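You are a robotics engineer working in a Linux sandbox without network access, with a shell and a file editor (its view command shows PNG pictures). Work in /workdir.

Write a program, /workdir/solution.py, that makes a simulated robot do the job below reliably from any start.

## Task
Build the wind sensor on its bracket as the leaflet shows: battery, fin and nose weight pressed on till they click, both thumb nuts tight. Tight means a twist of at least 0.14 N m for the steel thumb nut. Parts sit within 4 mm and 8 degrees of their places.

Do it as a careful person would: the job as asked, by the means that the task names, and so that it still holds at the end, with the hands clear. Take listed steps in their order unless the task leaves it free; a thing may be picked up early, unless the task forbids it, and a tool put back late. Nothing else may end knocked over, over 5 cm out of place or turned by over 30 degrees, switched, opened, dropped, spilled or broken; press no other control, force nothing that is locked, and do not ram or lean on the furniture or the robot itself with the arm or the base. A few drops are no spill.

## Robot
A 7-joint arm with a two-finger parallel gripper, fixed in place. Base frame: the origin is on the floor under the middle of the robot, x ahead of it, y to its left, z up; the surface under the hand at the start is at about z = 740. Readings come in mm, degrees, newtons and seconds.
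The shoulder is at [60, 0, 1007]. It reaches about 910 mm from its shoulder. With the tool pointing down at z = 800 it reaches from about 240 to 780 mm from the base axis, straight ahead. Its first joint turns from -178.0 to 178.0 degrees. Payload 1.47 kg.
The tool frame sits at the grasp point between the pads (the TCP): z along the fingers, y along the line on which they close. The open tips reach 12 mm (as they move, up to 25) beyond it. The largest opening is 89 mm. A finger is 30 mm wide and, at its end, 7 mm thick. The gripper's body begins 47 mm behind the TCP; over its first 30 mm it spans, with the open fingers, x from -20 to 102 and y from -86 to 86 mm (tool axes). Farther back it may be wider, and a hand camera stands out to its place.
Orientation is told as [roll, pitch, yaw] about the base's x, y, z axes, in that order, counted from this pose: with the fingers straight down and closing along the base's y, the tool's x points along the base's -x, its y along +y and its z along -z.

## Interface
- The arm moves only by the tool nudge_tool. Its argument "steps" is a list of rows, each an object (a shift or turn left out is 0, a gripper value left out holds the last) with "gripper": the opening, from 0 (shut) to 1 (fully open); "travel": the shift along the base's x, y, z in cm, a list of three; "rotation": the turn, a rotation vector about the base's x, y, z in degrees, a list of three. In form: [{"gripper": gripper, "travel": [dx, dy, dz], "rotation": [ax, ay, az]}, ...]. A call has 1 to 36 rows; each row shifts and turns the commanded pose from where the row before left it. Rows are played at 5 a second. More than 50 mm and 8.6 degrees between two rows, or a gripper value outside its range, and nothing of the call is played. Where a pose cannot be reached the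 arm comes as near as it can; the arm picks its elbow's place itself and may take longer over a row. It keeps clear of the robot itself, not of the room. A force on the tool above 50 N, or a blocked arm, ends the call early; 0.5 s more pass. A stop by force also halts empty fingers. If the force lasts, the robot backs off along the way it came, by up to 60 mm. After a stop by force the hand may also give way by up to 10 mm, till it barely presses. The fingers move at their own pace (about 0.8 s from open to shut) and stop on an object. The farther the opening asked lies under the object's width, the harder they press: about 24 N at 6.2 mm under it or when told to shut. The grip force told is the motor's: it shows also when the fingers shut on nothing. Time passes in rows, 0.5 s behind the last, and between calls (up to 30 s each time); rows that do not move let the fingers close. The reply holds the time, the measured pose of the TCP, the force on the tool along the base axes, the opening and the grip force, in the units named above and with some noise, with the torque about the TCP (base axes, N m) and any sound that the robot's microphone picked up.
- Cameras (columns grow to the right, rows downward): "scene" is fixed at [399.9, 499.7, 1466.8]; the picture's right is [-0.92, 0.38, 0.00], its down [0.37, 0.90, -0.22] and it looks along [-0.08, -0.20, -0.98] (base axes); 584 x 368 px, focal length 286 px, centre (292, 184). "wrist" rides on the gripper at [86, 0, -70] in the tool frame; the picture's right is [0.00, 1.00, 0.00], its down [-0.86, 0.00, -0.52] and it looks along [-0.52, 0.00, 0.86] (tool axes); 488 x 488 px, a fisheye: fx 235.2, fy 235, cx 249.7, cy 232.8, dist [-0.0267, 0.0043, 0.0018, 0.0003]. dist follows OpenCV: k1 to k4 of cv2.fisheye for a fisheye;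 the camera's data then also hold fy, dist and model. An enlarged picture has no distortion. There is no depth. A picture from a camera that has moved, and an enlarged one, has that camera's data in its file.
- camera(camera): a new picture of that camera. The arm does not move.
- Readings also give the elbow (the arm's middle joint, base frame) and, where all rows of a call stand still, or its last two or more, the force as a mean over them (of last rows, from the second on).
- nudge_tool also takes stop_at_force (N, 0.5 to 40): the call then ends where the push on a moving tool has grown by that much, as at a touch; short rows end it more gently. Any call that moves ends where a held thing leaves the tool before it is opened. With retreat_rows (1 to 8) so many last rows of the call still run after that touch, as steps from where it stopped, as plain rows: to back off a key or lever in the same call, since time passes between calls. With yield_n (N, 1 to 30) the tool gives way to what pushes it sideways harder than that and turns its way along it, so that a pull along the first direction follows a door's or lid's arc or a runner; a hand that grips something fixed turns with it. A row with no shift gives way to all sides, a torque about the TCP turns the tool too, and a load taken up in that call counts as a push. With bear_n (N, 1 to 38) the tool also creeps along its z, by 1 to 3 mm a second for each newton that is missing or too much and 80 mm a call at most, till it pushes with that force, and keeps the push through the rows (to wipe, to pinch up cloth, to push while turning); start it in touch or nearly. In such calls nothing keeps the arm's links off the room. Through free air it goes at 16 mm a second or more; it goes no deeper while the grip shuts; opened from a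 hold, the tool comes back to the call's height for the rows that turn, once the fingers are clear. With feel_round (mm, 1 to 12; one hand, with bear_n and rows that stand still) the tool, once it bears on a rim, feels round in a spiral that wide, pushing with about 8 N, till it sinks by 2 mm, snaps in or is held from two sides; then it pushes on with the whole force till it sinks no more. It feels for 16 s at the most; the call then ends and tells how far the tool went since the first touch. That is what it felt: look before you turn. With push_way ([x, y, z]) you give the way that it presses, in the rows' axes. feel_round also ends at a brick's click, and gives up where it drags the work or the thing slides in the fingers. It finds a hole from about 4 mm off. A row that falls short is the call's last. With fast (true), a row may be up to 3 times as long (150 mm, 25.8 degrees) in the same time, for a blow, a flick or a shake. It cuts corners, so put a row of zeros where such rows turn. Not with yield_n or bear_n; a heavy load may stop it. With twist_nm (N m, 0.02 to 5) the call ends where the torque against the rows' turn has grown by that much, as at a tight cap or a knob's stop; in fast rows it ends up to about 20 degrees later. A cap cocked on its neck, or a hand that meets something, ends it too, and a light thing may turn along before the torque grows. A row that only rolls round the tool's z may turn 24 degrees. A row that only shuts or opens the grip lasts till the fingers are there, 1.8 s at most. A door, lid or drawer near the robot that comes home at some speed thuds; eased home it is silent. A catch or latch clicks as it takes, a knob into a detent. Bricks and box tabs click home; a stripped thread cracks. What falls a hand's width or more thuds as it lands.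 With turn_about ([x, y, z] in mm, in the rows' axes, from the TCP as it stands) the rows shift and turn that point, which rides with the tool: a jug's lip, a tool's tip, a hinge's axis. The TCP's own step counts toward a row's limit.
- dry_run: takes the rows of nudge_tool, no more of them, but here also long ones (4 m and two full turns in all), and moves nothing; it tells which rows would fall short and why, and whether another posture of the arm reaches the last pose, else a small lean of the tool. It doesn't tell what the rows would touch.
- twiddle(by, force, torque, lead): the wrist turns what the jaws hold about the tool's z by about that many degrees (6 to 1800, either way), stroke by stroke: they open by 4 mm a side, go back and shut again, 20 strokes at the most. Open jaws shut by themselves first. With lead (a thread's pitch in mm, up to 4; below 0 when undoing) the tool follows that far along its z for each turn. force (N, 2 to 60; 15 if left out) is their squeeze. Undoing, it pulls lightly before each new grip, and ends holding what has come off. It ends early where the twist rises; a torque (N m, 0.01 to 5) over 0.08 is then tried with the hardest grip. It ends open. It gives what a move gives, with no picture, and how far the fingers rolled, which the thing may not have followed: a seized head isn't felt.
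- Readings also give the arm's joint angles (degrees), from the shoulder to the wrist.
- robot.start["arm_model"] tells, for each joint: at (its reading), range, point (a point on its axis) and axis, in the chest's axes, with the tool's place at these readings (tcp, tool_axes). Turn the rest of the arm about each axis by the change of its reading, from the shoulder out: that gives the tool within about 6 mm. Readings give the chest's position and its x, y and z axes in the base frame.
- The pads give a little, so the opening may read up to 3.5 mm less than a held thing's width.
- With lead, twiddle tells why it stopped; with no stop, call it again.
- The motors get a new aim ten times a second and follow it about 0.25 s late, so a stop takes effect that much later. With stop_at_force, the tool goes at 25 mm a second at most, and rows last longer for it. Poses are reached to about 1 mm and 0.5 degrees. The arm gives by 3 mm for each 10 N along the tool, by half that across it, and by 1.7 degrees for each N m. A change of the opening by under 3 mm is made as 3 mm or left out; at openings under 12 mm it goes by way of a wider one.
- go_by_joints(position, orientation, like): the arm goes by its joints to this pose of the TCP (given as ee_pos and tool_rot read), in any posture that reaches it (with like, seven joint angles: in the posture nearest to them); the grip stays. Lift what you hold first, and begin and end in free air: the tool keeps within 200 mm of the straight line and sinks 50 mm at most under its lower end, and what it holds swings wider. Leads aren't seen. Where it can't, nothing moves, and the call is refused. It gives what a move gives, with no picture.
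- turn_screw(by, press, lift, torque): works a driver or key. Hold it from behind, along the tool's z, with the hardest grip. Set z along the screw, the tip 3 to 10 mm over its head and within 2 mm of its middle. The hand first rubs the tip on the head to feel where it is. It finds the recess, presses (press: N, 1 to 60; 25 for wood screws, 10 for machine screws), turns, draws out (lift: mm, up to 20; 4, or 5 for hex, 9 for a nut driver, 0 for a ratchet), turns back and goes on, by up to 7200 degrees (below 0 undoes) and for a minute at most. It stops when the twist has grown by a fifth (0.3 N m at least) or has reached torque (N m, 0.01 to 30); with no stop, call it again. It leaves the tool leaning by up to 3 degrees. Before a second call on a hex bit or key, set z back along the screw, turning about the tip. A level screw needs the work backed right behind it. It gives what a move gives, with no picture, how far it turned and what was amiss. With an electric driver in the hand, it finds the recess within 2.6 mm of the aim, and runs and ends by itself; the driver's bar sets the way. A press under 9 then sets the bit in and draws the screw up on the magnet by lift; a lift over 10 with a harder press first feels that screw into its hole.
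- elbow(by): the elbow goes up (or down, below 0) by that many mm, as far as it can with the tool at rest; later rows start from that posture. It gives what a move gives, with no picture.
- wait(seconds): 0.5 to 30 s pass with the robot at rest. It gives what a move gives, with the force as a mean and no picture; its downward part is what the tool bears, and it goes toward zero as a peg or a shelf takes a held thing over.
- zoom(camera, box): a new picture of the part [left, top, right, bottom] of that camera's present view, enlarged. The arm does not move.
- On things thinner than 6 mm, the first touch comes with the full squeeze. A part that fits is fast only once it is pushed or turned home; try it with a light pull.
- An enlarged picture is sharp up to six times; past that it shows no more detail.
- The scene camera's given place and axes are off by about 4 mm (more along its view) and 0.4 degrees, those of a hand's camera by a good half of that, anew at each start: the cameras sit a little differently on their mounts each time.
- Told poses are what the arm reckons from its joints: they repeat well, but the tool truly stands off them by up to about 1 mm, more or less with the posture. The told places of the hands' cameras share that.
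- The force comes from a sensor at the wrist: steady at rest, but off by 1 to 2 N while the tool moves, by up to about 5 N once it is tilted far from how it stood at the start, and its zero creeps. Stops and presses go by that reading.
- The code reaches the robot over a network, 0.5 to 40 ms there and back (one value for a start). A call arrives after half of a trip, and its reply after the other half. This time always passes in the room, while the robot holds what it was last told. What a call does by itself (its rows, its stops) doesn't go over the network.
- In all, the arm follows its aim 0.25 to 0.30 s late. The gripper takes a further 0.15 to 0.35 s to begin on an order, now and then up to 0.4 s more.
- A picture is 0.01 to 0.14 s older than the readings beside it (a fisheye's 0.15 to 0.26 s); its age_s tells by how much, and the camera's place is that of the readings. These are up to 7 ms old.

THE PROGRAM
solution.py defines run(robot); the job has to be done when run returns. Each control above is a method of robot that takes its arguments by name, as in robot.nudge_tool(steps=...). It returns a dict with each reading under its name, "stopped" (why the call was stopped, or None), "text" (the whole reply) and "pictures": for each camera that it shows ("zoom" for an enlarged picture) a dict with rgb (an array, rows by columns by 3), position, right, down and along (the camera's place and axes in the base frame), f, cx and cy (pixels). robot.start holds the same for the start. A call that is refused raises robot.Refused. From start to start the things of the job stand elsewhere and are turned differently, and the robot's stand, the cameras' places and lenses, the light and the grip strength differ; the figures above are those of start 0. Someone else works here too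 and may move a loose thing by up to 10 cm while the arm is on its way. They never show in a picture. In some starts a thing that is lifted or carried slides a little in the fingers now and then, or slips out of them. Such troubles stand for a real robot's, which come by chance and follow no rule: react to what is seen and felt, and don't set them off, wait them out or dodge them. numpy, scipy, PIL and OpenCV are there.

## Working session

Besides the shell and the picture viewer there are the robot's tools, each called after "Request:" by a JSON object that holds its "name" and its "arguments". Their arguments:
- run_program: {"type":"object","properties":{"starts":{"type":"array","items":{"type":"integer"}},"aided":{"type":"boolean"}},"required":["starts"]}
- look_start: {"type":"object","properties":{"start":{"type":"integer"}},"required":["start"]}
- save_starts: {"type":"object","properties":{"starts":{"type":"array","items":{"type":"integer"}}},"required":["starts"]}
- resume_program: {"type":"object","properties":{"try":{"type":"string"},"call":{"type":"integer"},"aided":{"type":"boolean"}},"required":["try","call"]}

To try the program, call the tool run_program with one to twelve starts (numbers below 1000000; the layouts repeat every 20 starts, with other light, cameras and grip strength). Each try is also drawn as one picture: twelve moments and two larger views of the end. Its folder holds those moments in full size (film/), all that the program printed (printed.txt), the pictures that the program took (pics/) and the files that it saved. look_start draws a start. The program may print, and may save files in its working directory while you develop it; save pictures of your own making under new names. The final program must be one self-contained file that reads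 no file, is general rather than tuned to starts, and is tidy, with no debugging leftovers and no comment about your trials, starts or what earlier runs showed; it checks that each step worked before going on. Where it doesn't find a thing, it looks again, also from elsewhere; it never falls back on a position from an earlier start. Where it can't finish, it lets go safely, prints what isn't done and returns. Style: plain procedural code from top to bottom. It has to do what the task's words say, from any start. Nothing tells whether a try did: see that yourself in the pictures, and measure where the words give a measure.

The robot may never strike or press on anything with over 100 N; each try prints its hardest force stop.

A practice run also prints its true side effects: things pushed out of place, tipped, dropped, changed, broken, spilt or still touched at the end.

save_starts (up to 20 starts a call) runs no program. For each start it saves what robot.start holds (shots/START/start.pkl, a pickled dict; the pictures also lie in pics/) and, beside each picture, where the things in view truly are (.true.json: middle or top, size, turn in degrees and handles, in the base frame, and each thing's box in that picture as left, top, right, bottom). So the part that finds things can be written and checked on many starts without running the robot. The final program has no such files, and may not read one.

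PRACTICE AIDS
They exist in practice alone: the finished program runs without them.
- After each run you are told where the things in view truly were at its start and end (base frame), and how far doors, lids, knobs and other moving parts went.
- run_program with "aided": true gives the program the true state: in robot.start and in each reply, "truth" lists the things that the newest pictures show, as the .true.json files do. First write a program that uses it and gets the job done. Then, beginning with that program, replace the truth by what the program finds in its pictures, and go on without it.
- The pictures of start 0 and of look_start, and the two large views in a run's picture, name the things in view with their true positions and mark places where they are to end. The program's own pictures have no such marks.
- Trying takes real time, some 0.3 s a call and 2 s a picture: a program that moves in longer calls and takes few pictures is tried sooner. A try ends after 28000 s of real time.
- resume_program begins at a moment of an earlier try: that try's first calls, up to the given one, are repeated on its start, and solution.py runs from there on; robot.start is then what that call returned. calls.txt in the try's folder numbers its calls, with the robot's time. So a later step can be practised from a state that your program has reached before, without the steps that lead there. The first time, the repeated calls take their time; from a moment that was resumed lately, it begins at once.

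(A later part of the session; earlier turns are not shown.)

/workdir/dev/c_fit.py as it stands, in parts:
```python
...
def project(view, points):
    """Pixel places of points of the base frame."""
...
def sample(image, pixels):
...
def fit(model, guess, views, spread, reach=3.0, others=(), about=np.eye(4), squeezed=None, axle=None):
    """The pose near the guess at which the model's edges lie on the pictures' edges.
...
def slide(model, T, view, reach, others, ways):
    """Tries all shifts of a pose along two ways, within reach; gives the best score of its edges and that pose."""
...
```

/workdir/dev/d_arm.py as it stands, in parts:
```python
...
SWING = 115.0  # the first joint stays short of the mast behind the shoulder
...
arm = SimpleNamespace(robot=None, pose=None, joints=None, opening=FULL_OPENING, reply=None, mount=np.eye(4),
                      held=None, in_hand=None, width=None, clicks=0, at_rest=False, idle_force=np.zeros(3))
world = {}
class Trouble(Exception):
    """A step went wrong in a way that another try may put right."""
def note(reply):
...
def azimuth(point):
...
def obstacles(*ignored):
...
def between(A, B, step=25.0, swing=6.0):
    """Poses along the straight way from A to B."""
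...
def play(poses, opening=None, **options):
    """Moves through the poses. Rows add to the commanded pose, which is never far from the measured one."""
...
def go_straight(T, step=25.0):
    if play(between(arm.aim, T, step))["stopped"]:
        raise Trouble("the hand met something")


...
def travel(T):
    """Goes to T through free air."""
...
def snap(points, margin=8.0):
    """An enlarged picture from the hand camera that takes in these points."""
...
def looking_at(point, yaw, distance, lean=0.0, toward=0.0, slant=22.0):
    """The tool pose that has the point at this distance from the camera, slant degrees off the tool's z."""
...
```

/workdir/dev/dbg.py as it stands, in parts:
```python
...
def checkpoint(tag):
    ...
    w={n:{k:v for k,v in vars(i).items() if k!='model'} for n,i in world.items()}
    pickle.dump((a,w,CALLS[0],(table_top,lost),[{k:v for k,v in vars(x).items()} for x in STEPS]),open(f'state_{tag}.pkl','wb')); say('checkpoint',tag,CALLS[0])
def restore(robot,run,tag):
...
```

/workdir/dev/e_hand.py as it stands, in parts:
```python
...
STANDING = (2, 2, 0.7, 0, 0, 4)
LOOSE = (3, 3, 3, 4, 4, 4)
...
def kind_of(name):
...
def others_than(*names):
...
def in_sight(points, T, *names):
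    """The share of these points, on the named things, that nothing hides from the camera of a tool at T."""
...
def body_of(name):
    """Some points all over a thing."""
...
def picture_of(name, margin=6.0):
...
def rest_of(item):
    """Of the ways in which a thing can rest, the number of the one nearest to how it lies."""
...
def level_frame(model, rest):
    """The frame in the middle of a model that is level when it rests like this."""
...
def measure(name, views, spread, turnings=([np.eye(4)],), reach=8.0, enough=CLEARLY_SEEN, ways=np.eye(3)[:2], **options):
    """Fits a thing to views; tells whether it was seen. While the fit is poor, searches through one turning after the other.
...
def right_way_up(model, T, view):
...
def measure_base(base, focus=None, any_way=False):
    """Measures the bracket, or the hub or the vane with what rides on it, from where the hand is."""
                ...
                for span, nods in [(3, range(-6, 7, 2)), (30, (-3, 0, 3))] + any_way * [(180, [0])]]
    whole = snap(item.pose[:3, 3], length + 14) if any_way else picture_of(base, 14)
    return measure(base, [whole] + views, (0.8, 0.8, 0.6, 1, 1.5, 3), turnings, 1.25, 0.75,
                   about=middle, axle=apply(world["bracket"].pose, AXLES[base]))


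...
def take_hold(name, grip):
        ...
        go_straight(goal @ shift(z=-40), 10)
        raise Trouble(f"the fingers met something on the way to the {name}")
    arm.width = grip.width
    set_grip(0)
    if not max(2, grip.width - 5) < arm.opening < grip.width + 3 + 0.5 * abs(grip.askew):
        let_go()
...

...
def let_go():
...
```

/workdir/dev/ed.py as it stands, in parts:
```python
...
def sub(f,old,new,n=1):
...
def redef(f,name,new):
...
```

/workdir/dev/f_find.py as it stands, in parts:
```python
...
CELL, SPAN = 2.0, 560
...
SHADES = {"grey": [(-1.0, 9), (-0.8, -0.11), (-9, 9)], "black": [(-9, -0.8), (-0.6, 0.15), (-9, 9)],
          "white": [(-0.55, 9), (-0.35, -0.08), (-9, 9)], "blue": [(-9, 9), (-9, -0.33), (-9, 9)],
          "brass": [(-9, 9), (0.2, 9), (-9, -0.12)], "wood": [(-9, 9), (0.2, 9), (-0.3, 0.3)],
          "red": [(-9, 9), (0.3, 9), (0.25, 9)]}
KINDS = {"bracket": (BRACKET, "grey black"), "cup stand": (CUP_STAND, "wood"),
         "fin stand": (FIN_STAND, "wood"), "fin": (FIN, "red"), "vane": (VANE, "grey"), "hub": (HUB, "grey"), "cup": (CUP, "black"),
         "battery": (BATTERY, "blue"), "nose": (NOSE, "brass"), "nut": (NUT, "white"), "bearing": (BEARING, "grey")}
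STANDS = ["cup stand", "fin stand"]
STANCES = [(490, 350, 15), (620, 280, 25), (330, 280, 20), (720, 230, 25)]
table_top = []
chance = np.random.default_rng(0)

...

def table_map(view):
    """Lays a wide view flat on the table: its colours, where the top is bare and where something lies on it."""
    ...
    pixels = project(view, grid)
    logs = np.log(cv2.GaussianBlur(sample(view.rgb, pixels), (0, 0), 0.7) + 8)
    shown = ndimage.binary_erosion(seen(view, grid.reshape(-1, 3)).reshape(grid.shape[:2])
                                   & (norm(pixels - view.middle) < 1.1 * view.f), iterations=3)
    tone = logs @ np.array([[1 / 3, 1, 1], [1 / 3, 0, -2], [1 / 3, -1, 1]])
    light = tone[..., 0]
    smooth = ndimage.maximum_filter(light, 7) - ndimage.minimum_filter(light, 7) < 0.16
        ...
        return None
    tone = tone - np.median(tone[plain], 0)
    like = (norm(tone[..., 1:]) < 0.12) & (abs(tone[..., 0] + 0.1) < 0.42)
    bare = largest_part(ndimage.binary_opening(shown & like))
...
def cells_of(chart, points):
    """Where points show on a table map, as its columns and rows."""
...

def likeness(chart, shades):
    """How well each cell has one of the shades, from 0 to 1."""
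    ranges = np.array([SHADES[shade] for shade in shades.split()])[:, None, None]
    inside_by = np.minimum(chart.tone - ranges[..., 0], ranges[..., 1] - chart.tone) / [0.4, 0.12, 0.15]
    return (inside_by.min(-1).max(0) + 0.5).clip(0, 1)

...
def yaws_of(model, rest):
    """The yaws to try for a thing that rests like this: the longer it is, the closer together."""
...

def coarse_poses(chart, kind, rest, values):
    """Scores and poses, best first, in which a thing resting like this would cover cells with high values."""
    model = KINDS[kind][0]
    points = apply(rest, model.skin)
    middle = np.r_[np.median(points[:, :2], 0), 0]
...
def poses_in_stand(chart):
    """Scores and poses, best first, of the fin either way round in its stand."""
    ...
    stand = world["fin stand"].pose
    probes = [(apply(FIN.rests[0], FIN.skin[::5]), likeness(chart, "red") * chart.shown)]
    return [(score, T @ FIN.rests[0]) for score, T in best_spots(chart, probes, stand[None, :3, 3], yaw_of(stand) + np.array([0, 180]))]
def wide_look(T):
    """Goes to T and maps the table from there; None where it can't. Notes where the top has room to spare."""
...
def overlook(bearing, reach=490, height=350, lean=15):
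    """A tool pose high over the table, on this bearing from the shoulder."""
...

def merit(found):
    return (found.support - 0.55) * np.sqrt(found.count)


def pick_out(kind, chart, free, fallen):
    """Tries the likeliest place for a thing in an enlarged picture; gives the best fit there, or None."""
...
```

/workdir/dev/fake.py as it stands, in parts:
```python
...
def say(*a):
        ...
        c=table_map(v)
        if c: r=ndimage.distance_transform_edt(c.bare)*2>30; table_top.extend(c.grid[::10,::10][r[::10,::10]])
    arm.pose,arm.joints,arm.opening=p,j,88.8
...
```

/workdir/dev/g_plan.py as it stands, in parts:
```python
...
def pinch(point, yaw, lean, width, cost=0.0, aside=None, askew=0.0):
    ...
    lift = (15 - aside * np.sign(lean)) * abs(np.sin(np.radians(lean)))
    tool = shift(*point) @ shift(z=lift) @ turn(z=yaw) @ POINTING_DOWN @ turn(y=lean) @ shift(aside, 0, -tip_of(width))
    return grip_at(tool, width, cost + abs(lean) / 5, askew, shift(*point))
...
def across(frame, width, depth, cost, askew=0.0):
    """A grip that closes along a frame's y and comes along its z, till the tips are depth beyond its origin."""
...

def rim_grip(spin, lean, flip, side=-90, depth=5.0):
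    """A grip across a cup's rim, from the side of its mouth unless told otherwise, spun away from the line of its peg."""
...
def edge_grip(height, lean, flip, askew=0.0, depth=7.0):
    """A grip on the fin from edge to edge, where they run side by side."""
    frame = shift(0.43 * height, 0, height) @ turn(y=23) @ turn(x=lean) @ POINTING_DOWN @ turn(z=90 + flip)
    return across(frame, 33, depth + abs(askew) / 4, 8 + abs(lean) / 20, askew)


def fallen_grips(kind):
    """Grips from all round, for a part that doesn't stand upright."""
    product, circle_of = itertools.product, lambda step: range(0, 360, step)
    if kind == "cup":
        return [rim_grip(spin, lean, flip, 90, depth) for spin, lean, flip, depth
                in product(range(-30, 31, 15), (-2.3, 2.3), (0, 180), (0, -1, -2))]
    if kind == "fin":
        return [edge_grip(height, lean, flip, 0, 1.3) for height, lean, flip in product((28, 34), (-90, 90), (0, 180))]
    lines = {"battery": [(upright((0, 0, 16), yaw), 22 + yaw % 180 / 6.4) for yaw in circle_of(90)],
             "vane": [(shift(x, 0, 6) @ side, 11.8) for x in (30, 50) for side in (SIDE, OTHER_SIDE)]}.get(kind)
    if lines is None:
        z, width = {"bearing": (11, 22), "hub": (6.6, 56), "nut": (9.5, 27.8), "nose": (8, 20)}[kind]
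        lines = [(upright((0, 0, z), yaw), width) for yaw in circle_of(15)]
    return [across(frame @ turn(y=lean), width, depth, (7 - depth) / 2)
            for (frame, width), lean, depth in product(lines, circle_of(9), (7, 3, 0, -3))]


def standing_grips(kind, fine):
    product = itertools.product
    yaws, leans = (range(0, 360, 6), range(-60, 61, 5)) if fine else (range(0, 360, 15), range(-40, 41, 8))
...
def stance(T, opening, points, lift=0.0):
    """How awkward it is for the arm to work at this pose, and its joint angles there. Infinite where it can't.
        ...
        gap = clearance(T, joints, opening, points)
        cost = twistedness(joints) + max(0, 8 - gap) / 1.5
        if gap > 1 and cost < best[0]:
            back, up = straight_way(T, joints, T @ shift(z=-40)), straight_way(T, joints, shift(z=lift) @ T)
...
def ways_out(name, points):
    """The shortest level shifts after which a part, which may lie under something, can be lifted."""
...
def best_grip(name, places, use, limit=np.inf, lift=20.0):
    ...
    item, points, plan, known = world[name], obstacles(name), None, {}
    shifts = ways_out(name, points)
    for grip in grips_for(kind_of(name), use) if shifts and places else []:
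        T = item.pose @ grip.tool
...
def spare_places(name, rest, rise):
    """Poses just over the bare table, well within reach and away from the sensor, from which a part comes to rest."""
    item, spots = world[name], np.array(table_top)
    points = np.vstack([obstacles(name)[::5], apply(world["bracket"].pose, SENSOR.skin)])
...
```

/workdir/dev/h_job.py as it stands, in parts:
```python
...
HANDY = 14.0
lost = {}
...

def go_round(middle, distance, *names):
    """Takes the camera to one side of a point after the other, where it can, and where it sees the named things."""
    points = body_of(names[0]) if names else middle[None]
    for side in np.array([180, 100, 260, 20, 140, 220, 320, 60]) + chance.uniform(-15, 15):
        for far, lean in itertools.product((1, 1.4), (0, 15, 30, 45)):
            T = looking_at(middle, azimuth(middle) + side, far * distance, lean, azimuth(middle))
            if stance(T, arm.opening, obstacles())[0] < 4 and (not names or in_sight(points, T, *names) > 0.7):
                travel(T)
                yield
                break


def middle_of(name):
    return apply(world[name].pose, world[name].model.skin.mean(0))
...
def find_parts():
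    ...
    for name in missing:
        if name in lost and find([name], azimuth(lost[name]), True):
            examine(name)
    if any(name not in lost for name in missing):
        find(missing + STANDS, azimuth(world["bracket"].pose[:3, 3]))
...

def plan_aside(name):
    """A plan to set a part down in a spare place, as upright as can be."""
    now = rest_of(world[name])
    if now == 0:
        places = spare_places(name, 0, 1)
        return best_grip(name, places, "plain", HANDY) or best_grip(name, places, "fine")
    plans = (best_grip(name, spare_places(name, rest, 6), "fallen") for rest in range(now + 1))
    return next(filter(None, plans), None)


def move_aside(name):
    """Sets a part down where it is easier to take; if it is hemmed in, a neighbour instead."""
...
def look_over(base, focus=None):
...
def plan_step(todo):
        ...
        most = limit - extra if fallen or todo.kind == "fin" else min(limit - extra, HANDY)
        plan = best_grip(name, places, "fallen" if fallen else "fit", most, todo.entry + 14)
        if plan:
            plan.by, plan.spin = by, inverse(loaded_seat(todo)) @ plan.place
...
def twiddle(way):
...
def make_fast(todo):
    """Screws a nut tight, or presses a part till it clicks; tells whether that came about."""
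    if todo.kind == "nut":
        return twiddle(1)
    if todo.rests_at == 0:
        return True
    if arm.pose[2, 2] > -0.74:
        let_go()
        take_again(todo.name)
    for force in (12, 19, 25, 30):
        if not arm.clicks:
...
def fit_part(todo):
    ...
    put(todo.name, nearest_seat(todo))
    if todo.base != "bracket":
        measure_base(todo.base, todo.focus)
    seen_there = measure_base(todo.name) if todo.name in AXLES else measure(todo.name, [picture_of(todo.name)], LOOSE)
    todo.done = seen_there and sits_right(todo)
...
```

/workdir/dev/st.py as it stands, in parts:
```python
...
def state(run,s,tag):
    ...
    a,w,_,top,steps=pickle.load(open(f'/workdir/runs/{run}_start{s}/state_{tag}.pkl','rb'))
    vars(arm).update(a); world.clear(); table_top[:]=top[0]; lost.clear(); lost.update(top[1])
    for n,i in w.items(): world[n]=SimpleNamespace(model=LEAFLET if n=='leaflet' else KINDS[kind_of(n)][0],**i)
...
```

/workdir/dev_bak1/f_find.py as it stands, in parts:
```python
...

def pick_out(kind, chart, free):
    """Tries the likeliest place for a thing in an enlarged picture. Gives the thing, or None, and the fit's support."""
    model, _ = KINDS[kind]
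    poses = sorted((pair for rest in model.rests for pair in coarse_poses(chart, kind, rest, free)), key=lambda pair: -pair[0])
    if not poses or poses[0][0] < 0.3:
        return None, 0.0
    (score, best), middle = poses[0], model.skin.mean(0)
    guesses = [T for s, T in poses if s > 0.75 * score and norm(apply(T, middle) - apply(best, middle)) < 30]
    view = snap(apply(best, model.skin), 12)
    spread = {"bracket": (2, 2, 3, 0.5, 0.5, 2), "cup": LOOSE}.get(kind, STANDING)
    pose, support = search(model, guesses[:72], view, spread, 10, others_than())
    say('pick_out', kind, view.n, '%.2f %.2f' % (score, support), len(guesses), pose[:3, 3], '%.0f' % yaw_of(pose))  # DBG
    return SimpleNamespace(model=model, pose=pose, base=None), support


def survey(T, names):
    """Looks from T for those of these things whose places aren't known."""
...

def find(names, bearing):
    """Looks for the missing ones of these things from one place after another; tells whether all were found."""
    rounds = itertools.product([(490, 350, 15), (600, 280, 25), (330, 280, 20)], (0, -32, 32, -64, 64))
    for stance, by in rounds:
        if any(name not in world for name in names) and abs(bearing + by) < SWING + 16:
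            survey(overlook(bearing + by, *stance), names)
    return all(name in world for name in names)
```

View /workdir/pics/vw.png

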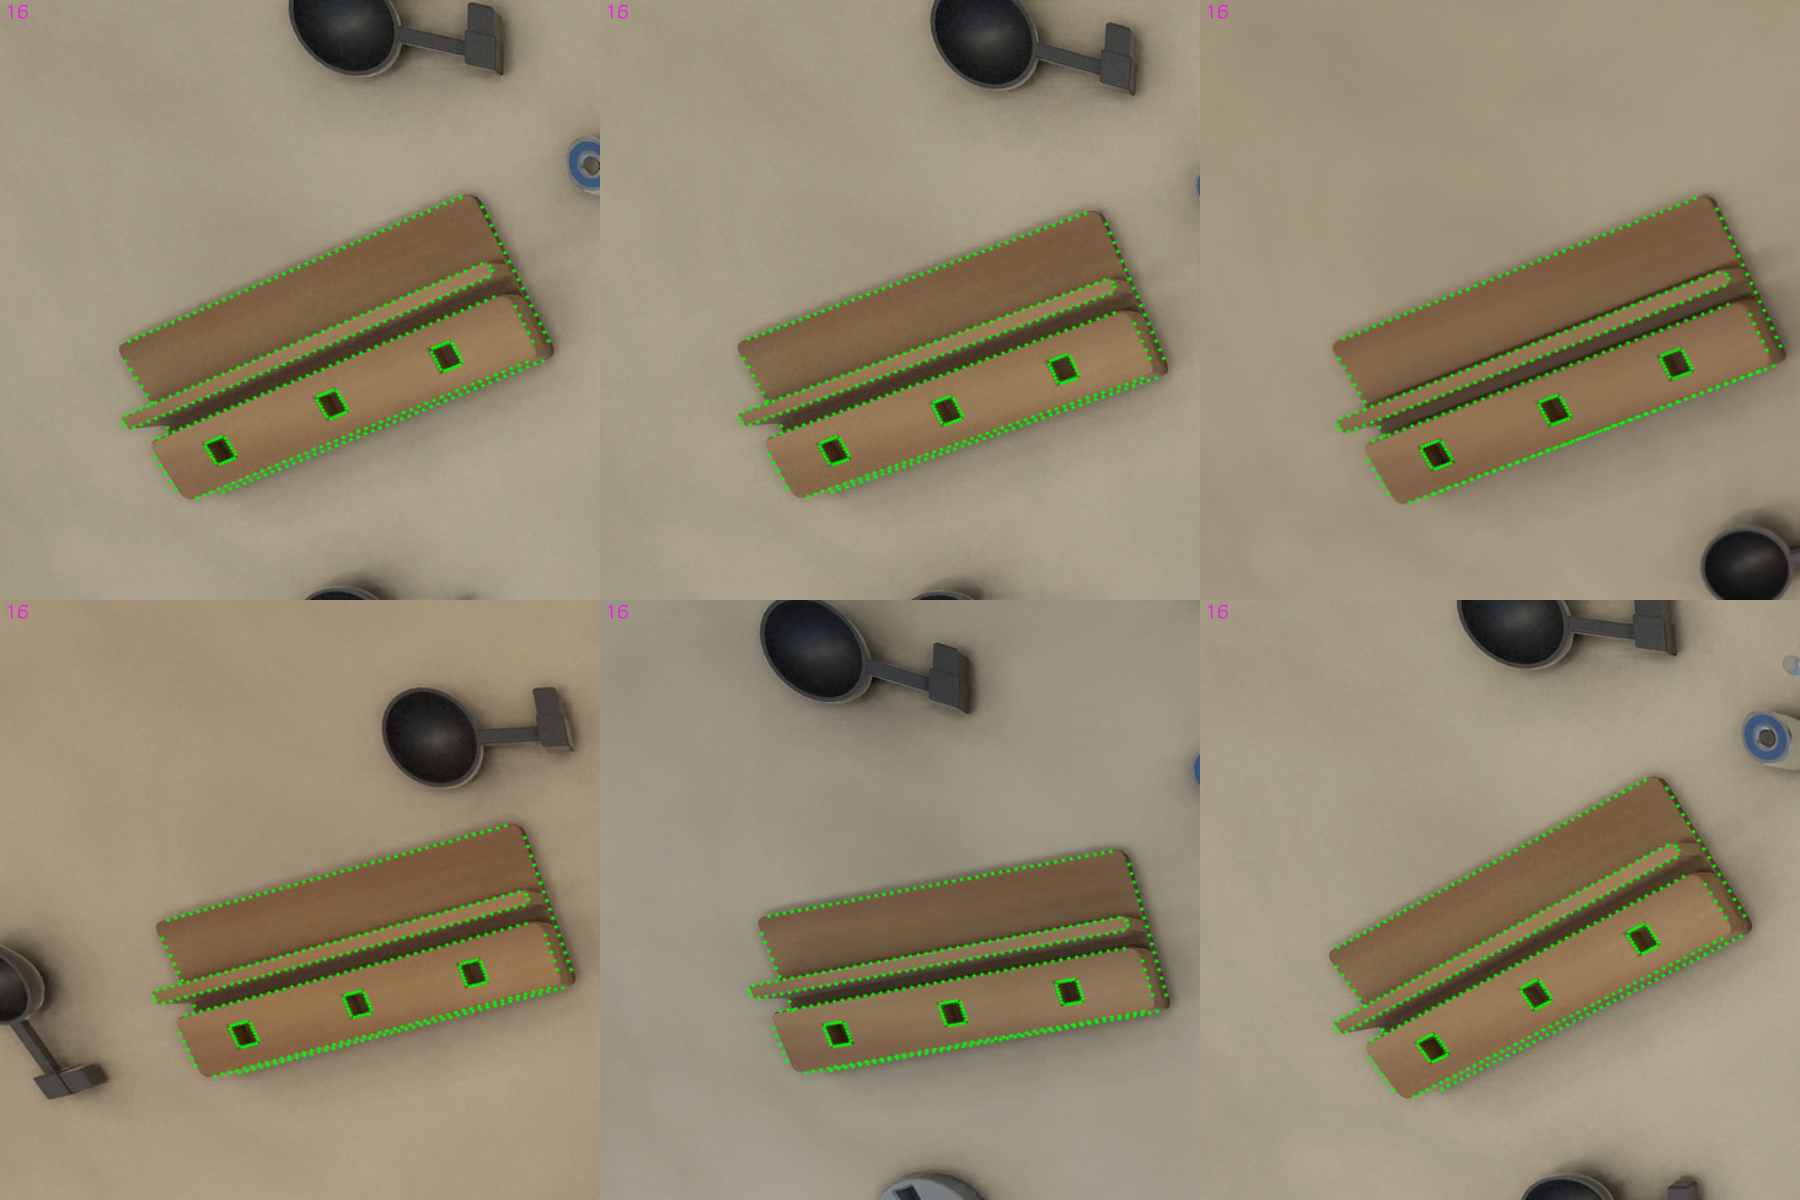

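```bash
cd /workdir/dev; rm -rf ../dev_bak2; cp -r ../dev ../dev_bak2; cat > p1.py <<'E'
from ed import *
# ---- finding
sub('f_find.py','''table_top = []
''','''LOOK_ALIKE = [{"grey", "black", "white"}, {"wood", "brass"}, {"red"}, {"blue"}]
table = SimpleNamespace(tone=None, spots=[])
''')
sub('f_find.py','''def table_map(view):''','''def tone_of(rgb):
    """Lightness, warmth and redness."""
    return np.log(cv2.GaussianBlur(rgb, (0, 0), 0.7) + 8) @ np.array([[1 / 3, 1, 1], [1 / 3, 0, -2], [1 / 3, -1, 1]])


def table_map(view):''')
sub('f_find.py','''    logs = np.log(cv2.GaussianBlur(sample(view.rgb, pixels), (0, 0), 0.7) + 8)
''','')
sub('f_find.py','''    tone = logs @ np.array([[1 / 3, 1, 1], [1 / 3, 0, -2], [1 / 3, -1, 1]])
''','''    tone = tone_of(sample(view.rgb, pixels))
''')
sub('f_find.py','''    tone = tone - np.median(tone[plain], 0)
''','''    table.tone = np.median(tone[plain], 0)
    tone = tone - table.tone
''')
redef('f_find.py','covered','''
def outlines(placed_solids, to_pixels, shape):
    """A mask of the pixels that these solids, each list of them with its pose, hide in some picture."""
    mask = np.zeros(shape, np.uint8)
    for solids, T in placed_solids:
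        for solid in solids:
            pixels = to_pixels(apply(T, skin([solid], norm(solid.hi - solid.lo) / 6))).clip(-5000, 5000)
            cv2.fillConvexPoly(mask, cv2.convexHull(np.round(pixels).astype(np.int32)), 1)
    return mask > 0


def covered(chart, placed_solids, margin=4.0):
    """The cells of a table map that these solids hide."""
    return ndimage.distance_transform_edt(~outlines(placed_solids, lambda points: cells_of(chart, points), chart.bare.shape)) * CELL <= margin
''')
sub('f_find.py','def likeness(chart, shades):','def likeness(tone, kind):')
sub('f_find.py','''    """How well each cell has one of the shades, from 0 to 1."""
    ranges = np.array([SHADES[shade] for shade in shades.split()])[:, None, None]
    inside_by = np.minimum(chart.tone - ranges[..., 0], ranges[..., 1] - chart.tone) / [0.4, 0.12, 0.15]
''','''    """How well each pixel has one of the shades of a kind of thing, from 0 to 1."""
    ranges = np.array([SHADES[shade] for shade in KINDS[kind][1].split()])[:, None, None]
    inside_by = np.minimum(tone - ranges[..., 0], ranges[..., 1] - tone) / [0.4, 0.12, 0.15]
''')
sub('f_find.py','''def coarse_poses(chart, kind, rest, values):
    """Scores and poses, best first, in which a thing resting like this would cover cells with high values."""
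    model = KINDS[kind][0]
''','''def coarse_poses(chart, model, values):
    """Scores and poses, best first, in which a thing would cover cells with high values."""
    rest = model.rests[0]
''')
sub('f_find.py','likeness(chart, "red")','likeness(chart.tone, "fin")')
sub('f_find.py','table_top.extend','table.spots.extend')
sub('g_plan.py','np.array(table_top)','np.array(table.spots)')
redef('f_find.py','pick_out','''
def pick_out(kind, chart, free):
    """Tries the likeliest place for a thing in an enlarged picture; gives the best fit there, or None."""
    model = KINDS[kind][0]
    values = cv2.GaussianBlur(likeness(chart.tone, kind) * free, (0, 0), 1.2)
    poses = poses_in_stand(chart) if kind == "fin" else coarse_poses(chart, model, values)
    if not poses or poses[0][0] < 0.25:
        return None
    (top, best), middle = poses[0], model.skin.mean(0)
    guesses = [T for score, T in poses if score > 0.75 * top and norm(apply(T, middle) - apply(best, middle)) < 30]
    view = snap(apply(best, model.skin), 12)
    spread = {"bracket": (2, 2, 3, 0.5, 0.5, 2), "cup": LOOSE}.get(kind, STANDING)
    found = search(model, guesses[:72], [view], spread, 10, others_than(), about=level_frame(model, model.rests[0]))
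    say('pick_out', kind, view.n, 1, '%.2f %.2f' % (top, found.support), found.count, len(guesses), found.pose[:3, 3], found.pose[2, :3])  # DBG
    return found
''')
sub('f_find.py','''def merit(found):
    return (found.support - 0.55) * np.sqrt(found.count)


''','''def overlooks(bearing):
    """Tool poses from which to look over the table about this bearing, the most promising first."""
    ways = sorted(itertools.product((0, -32, 32, -64, 64), STANCES), key=lambda way: STANCES.index(way[1]) + abs(way[0]) / 30)
    return [overlook(bearing + by + chance.uniform(-6, 6), *stance) for by, stance in ways if abs(bearing + by) < SWING + 16]


''')
redef('f_find.py','survey','''
def survey(chart, names):
    """Looks on a table map for those of these things whose places aren't known."""
    unknown = chart.top & chart.shown & ~covered(chart, others_than())
    for kind in KINDS:
        free, misses = unknown.copy(), 0
        while misses < 3 and (name := next((n for n in names if kind_of(n) == kind and n not in world), None)):
            found = pick_out(kind, chart, free)
            if found is None:
                break
            hides = covered(chart, [(KINDS[kind][0].solids, found.pose)])
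            free &= ~hides
            if found.support > (0.55 if kind in ["bracket"] + STANDS else 0.65) and found.count > 20:
                world[name], unknown = SimpleNamespace(model=KINDS[kind][0], pose=found.pose, base=None), unknown & ~hides
            else:
                misses += 1
''')
redef('f_find.py','find','''
def find(names, bearing):
    """Looks for the missing ones of these things from one place after another; tells whether all were found."""
    for T in overlooks(bearing):
        if any(name not in world for name in names) and (chart := wide_look(T)):
            survey(chart, names)
    return all(name in world for name in names)


def look_alikes(kind):
    """The solids of the known things whose colour could be taken for that of a kind of part."""
    family = next(shades for shades in LOOK_ALIKE if KINDS[kind][1] in shades)
    return others_than(*(name for name in world if name != "leaflet" and family.isdisjoint(KINDS[kind_of(name)][1].split())))


def patches(chart, kind):
    """The places of the patches of a part's colour that nothing known accounts for, the largest first."""
    mask = ndimage.binary_opening((likeness(chart.tone, kind) > 0.5) & chart.top & chart.shown & ~covered(chart, look_alikes(kind)))
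    labels, count = ndimage.label(ndimage.binary_dilation(mask, iterations=4))
    cells = sorted((chart.grid[mask & (labels == i + 1)] for i in range(count)), key=len, reverse=True)
    spots = [each.mean(0) for each in cells if 90 < len(each) * CELL ** 2 < 9000]
    spots = [spot + (chart.eye - spot) * 12 / (chart.eye[2] - TABLE) for spot in spots]
    return [spot for spot in spots if norm((spot - chart.eye)[:2]) < 1.15 * (chart.eye[2] - TABLE)]


def colour_map(view, kind):
    """How well each pixel has a part's colour; it counts half where something known may hide the part or mimic it."""
    ahead = lambda placed: [(solids, T) for solids, T in placed if (T[:3, 3] - view.pose[:3, 3]) @ view.pose[:3, 2] > 20]
    mimics, hides = (outlines(placed, lambda points: project(view, points), view.rgb.shape[:2])
                     for placed in (ahead(look_alikes(kind)) + view.blockers, ahead(others_than())))
    return np.where(mimics, 0.5, np.maximum(likeness(tone_of(view.rgb) - table.tone, kind), 0.5 * hides)).astype(np.float32)


def tumbled(kind, spot, views):
    """Poses of any sort near a spot in which a part would cover its colour in all the views, best first."""
    model, maps = KINDS[kind][0], [colour_map(view, kind) for view in views]
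    middle = model.skin.mean(0)
    points = chance.permutation(model.skin)[:120] - middle
    size = norm(points).max()

    def scores(rotations, places, blur):
        cloud = (rotations.as_matrix() @ points.T).transpose(0, 2, 1) + places[:, None]
        cover = [sample(cv2.GaussianBlur(values, (0, 0), blur * view.f / norm(spot - view.pose[:3, 3])), project(view, cloud))
                 for view, values in zip(views, maps)]
        return np.mean(cover, (0, 2, 3)) - (TABLE - 1 - cloud[..., 2].min(1)).clip(min=0) / 30

    rotations = Rotation.random(8000, random_state=chance)
    places = spot + chance.normal(size=(8000, 3)) * (5 + size / 5)
    places[:, 2] = TABLE - (rotations.as_matrix()[:, 2] @ points.T).min(1) + chance.exponential(6, 8000)
    kept = np.argsort(-scores(rotations, places, 4))[:160]
    for step in np.geomspace(6, 0.5, 14):
        each = np.repeat(kept, 20)
        jolts = chance.normal(size=(len(each), 6)) * step * (np.arange(len(each)) % 20 > 0)[:, None]
        rotations, places = Rotation.from_rotvec(jolts[:, 3:] / size) * rotations[each], places[each] + jolts[:, :3] / 2
        score = scores(rotations, places, 0.5 + step / 2)
        kept = 20 * np.arange(160) + score.reshape(160, 20).argmax(1)
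    return [shift(*places[i]) @ turn(*rotations[i].as_rotvec(degrees=True)) @ shift(*-middle) for i in kept[np.argsort(-score[kept])]]
''')
redef('c_fit.py','search','''
def distinct(model, poses, most):
    """The first few of these poses that differ from each other."""
    kept = []
    for T in poses:
        if len(kept) < most and all(norm(apply(T, model.skin) - apply(other, model.skin)).max() > 4 for other in kept):
            kept.append(T)
    return kept


def search(model, guesses, views, spread, reach, others=(), ways=np.eye(3)[:2], **options):
    """Like fit, but from many rough guesses, each of which may be off by reach."""
    slid = sorted((slide(model, T, views[0], reach, others, ways) for T in guesses), key=lambda pair: -pair[0])
    fits = [fit(model, T, views, spread, 2.5, others, **options) for T in distinct(model, [T for _, T in slid], 4)]
    return max(fits, key=lambda found: found.support)
''')
# ---- job
redef('h_job.py','go_round','''
def go_round(middle, distance, *names):
    """Takes the camera to one side of a point after the other, where it can; first to those with a good sight of the named thing."""
    sides = list(np.array([180, 80, 280, 20, 130, 230, 330]) + chance.uniform(-15, 15))
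    for share in (0.7, 0.3, 0.0):
        for side, far, lean in itertools.product(sides, (1, 1.4), (0, 15, 30, 45)):
            T = looking_at(middle, azimuth(middle) + side, far * distance, lean, azimuth(middle))
            if (side in sides and (not names or in_sight(body_of(names[0]), T, *names) >= share)
                    and stance(T, arm.opening, obstacles())[0] < 4):
                sides.remove(side)
                travel(T)
                yield
''')
redef('h_job.py','examine','''
def examine(name, spot):
    """Looks at a spot from three sides; tells whether the part lies there, in whatever way."""
    kind = kind_of(name)
    model, middle = KINDS[kind][0], KINDS[kind][0].skin.mean(0)
    size = norm(model.skin - middle).max()
    world[name] = item = SimpleNamespace(model=model, pose=shift(*spot - middle), base=None)
    try:
        views = [snap(spot, 1.2 * size + 15) for _ in itertools.islice(go_round(spot, 150 + size, name), 3)]
    finally:
        del world[name]
    if len(views) < 2:
        return False
    guesses, others = tumbled(kind, spot, views), others_than()
    fits = [fit(model, T, views, LOOSE, 3, others, about=shift(*middle)) for T in distinct(model, guesses, 12)]
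    say('tumbled', name, views[0].n, spot, ['%.2f' % f.support for f in fits])  # DBG
    place = apply(guesses[0], middle)
    for rest in model.rests:
        centred = shift(*-apply(rest, middle) * [1, 1, 0]) @ rest
        level = [upright((*place[:2], TABLE), yaw) @ centred for yaw in yaws_of(model, rest)]
        fits.append(search(model, level, views, LOOSE if model is CUP else STANDING, 10, others, about=level_frame(model, rest)))
        fits[-1].support += 0.03
    found = max(fits, key=lambda found: found.support * (found.count > 60))
    say('examine', name, views[0].n, ['%.2f' % f.support for f in fits[-len(model.rests):]], found.count, found.pose[:3, 3], found.pose[2, :3])  # DBG
    if found.support > 0.7:
        item.pose, world[name] = found.pose, item
        for view in views:
            item.pose = right_way_up(model, item.pose, view)
    return name in world


def find_again(name):
    """Looks for a part that was lost; it may have fallen, or have been moved with its stand."""
    checked = []
    for T in overlooks(azimuth(lost[name])):
        chart = wide_look(T)
        if chart:
            survey(chart, STANDS)
        for spot in patches(chart, kind_of(name))[:2] if chart else []:
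            if sum(norm(spot - other) < 40 for other in checked) < 2:
                checked.append(spot)
                if examine(name, spot):
                    return
''')
sub('h_job.py','''        if name in lost and find([name], azimuth(lost[name]), True):
            examine(name)
''','''        if name in lost:
            find_again(name)
''')
# ---- small fixes
sub('g_plan.py','''    shifts = ways_out(name, points)
''','''    shifts = ways_out(name, obstacles(name, f"{name} stand"))
''')
sub('g_plan.py','max(0, 8 - gap) / 1.5\n','max(0, 8 - gap) / 1.5 + 1.5 * max(0, 3.5 - gap)\n')
sub('e_hand.py','''        raise Trouble(f"the fingers met something on the way to the {name}")
''','''        raise Trouble(f"the fingers met something on the way to the {name}")
    if arm.reply["stopped"]:
        go_straight(shift(z=1) @ arm.aim)
''')
sub('d_arm.py','''    if play(between(arm.aim, T, step))["stopped"]:
        raise Trouble("the hand met something")
''','''    if stopped := play(between(arm.aim, T, step))["stopped"]:
        raise Trouble(f"stopped on the way ({stopped})")
''')
sub('e_hand.py','''    whole = snap(item.pose[:3, 3], length + 14) if any_way else picture_of(base, 14)
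    return measure(base, [whole] + views, (0.8, 0.8, 0.6, 1, 1.5, 3), turnings, 1.25, 0.75,
''','''    whole = snap(item.pose[:3, 3], length + 14) if any_way else picture_of(base, 14)
    from_above = unit(whole.pose[:3, 3] - item.pose[:3, 3])[2] > 0.4
    return measure(base, [whole] + views, (0.8, 0.8, 0.6, 1, 1.5, 3 if from_above else 0.3), turnings[:3 * from_above], 1.25, 0.75,
''')
sub('h_job.py','''    if todo.base != "bracket":
        measure_base(todo.base, todo.focus)
    seen_there''','''    if todo.base != "bracket":
        look_over(todo.base, todo.focus)
    seen_there''')
sub('h_job.py','''    if todo.kind == "nut":
        return twiddle(1)
''','''    if todo.kind == "nut":
        if arm.pose[2, 2] > -0.998:
            note(arm.robot.twiddle(by=170, force=15, lead=1))
            arm.aim = arm.pose
            let_go()
            take_again(todo.name)
        return twiddle(1)
''')
redef('g_plan.py','fallen_grips','''
def fallen_grips(kind):
    """Grips from all round, for a part that may lie anyhow."""
    product, circle_of = itertools.product, lambda step: range(-180, 180, step)
    if kind == "cup":
        return [rim_grip(spin, lean, flip, depth) for spin, lean, flip, depth
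                in product(range(-60, 61, 12), [*circle_of(12), 177.7, -177.7], (0, 180), (5, 0, -1, -2))]
    if kind == "fin":
        return ([edge_grip(*way) for way in product((28, 34), circle_of(10), (0, 180), [0], (7, 1.3))]
                + [across(shift(x, 0, z) @ turn(y=lean, z=0) @ turn(z=flip), 4, 10, 2) for (x, z), lean, flip
                   in product([(4, 16), (12, 34), (18, 54)], circle_of(10), (0, 180))])
    lines = {"battery": [(upright((0, 0, 16), yaw), 22 + yaw % 180 / 6.4) for yaw in circle_of(90)],
             "vane": [(shift(x, 0, 6) @ turn(x=side), 11.8) for x in (30, 50) for side in circle_of(90)]}.get(kind)
    if lines is None:
        z, width = {"bearing": (11, 22), "hub": (6.6, 56), "nut": (9.5, 27.8), "nose": (8, 20)}[kind]
        lines = [(upright((0, 0, z), yaw), width) for yaw in circle_of(15)]
    return [across(frame @ turn(y=lean), width, depth, (7 - depth) / 2)
            for (frame, width), lean, depth in product(lines, circle_of(9), (7, 3, 0, -3))]
''')
sub('g_plan.py','turn(y=lean, z=0)','turn(y=lean)')
redef('g_plan.py','rim_grip','''
def rim_grip(spin, lean, flip, depth=5.0):
    """A grip across a cup's rim, spun away from the line of its peg, and leaning away from the side of its mouth."""
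    frame = shift(*BOWL.centre) @ turn(y=spin) @ turn(x=-90) @ turn(y=lean) @ turn(z=flip)
    return across(frame, 40, depth, abs(spin) / 10 + abs(wrap(lean, 180)) / 15 + (5 - depth) / 2)
''')
sub('g_plan.py','''8 + abs(lean) / 20, askew)''','''8 + abs(lean) / 20 + (7 - depth) / 2, askew)''')
redef('h_job.py','plan_aside','''
def plan_aside(name):
    """A plan to set a part down in a spare place, as upright as can be."""
    plan = None
    if rest_of(world[name]) == 0:
        places = spare_places(name, 0, 1)
        plan = best_grip(name, places, "plain", HANDY) or best_grip(name, places, "fine")
    for rest in range(len(world[name].model.rests)):
        plan = plan or best_grip(name, spare_places(name, rest, 6), "fallen")
    return plan
''')
sub('h_job.py','''        plan = best_grip(name, places, "fallen" if fallen else "fit", most, todo.entry + 14)
''','''        plan = best_grip(name, places, "fallen" if fallen else "fit", most, todo.entry + 14)
''')
for f in ('dbg.py','st.py','fake.py'):
    s=open(f).read().replace('table_top[:]=top[0]','table.spots[:]=top[0]; table.tone=top[2] if len(top)>2 else None').replace('(table_top,lost)','(table.spots,lost,table.tone)').replace('table_top','table.spots'); open(f,'w').write(s)
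E
python3 p1.py; grep -n "fallen\b" f_find.py h_job.py; ./build.sh; python3 -m pyflakes ../solution.py 2>&1 | head
```

```text
h_job.py:131:    """Looks for a part that was lost; it may have fallen, or have been moved with its stand."""
h_job.py:145:    """Looks for the parts whose places aren't known; one that was lost may have fallen over."""
h_job.py:224:        plan = plan or best_grip(name, spare_places(name, rest, 6), "fallen")
h_job.py:249:    plan = best_grip(name, [shift(z=5) @ item.pose], "fallen" if rest_of(item) else "plain", HANDY)
h_job.py:256:    """Stands fallen parts up again, and draws out those that the sensor would come to overhang."""
h_job.py:336:        fallen, extra = rest_of(world[name]) > 0, (toll + abs(by) / 150) * (by != 0)
h_job.py:337:        if fallen and todo.kind not in FITS_AS_IT_FELL:
h_job.py:340:        places = spun(loaded_seat(todo), 30 if fallen and todo.kind == "vane" else world[name].model.symmetry)
h_job.py:341:        most = limit - extra if fallen or todo.kind == "fin" else min(limit - extra, HANDY)
h_job.py:342:        plan = best_grip(name, places, "fallen" if fallen else "fit", most, todo.entry + 14)
python3.13: No module named pyflakes
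```

```bash
cd /workdir/dev; ls -la; wc -l *.py
```

```text
total 388
drwxr-xr-x  3 agent agent  4096 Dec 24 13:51 .
drwxr-xr-x 10 agent agent  4096 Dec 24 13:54 ..
-rw-r--r--  1 agent agent  6128 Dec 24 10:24 a_geom.py
-rw-r--r--  1 agent agent  7559 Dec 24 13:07 b_models.py
-rw-r--r--  1 agent agent  2912 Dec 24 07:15 base.py
-rw-r--r--  1 agent agent  3362 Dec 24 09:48 br.pkl
-rwxr-xr-x  1 agent agent   184 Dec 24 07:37 build.sh
-rw-r--r--  1 agent agent 10208 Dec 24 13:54 c_fit.py
-rw-r--r--  1 agent agent   440 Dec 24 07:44 cal0.pkl
-rw-r--r--  1 agent agent 15169 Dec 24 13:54 d_arm.py
-rw-r--r--  1 agent agent  4482 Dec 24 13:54 dbg.py
-rw-r--r--  1 agent agent  6321 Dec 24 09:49 dv.py
-rw-r--r--  1 agent agent  8009 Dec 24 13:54 e_hand.py
-rw-r--r--  1 agent agent   551 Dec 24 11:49 ed.py
-rw-r--r--  1 agent agent 14195 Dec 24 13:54 f_find.py
-rw-r--r--  1 agent agent  2692 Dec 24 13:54 fake.py
-rw-r--r--  1 agent agent 11141 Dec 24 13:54 g_plan.py
-rw-r--r--  1 agent agent  1407 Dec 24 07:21 gr.py
-rw-r--r--  1 agent agent 24554 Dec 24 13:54 h_job.py
-rw-r--r--  1 agent agent  1911 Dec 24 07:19 lay.py
-rw-r--r--  1 agent agent  3362 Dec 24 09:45 leaf.pkl
-rwxr-xr-x  1 agent agent   185 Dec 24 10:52 lg.sh
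-rw-r--r--  1 agent agent   435 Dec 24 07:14 mont.py
-rw-r--r--  1 agent agent 97607 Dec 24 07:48 obs7.pkl
-rw-r--r--  1 agent agent  2112 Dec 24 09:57 off.py
drwxr-xr-x  2 agent agent  4096 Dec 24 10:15 old
-rw-r--r--  1 agent agent 17277 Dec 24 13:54 p1.py
-rw-r--r--  1 agent agent  1797 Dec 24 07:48 p7.pkl
-rw-r--r--  1 agent agent  2143 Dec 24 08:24 pf.py
-rwxr-xr-x  1 agent agent   394 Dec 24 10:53 raw.sh
-rw-r--r--  1 agent agent  2113 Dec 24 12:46 rf.py
-rw-r--r--  1 agent agent   899 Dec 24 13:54 st.py
-rw-r--r--  1 agent agent   953 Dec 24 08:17 sv.py
-rw-r--r--  1 agent agent  1055 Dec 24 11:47 sw.py
-rw-r--r--  1 agent agent  1110 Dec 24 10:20 t1.py
-rw-r--r--  1 agent agent   707 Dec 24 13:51 t10.py
-rw-r--r--  1 agent agent   689 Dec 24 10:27 t2.py
-rw-r--r--  1 agent agent   410 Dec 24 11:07 t3.py
-rw-r--r--  1 agent agent   279 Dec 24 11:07 t4.py
-rw-r--r--  1 agent agent   833 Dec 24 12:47 t5.py
-rw-r--r--  1 agent agent   299 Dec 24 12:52 t6.py
-rw-r--r--  1 agent agent  1033 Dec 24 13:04 t7.py
-rw-r--r--  1 agent agent   517 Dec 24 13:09 t8.py
-rw-r--r--  1 agent agent   350 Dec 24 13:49 t9.py
-rw-r--r--  1 agent agent   783 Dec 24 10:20 top.py
-rw-r--r--  1 agent agent  1806 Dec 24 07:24 tri.py
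-rw-r--r--  1 agent agent   911 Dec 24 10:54 vw.py
-rw-r--r--  1 agent agent  2274 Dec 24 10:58 x1.py
-rw-r--r--  1 agent agent   306 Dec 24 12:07 x2.py
-rw-r--r--  1 agent agent  1272 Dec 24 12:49 x3.py
   183 a_geom.py
   129 b_models.py
    58 base.py
   192 c_fit.py
   325 d_arm.py
    50 dbg.py
   101 dv.py
   193 e_hand.py
    10 ed.py
   260 f_find.py
    40 fake.py
   201 g_plan.py
    21 gr.py
   560 h_job.py
    25 lay.py
     9 mont.py
    36 off.py
   314 p1.py
    34 pf.py
    33 rf.py
    13 st.py
    16 sv.py
    21 sw.py
    20 t1.py
    16 t10.py
     8 t2.py
     7 t3.py
     6 t4.py
    18 t5.py
     6 t6.py
    19 t7.py
    11 t8.py
     5 t9.py
    15 top.py
    21 tri.py
    14 vw.py
    38 x1.py
     7 x2.py
    21 x3.py
  3056 total
```

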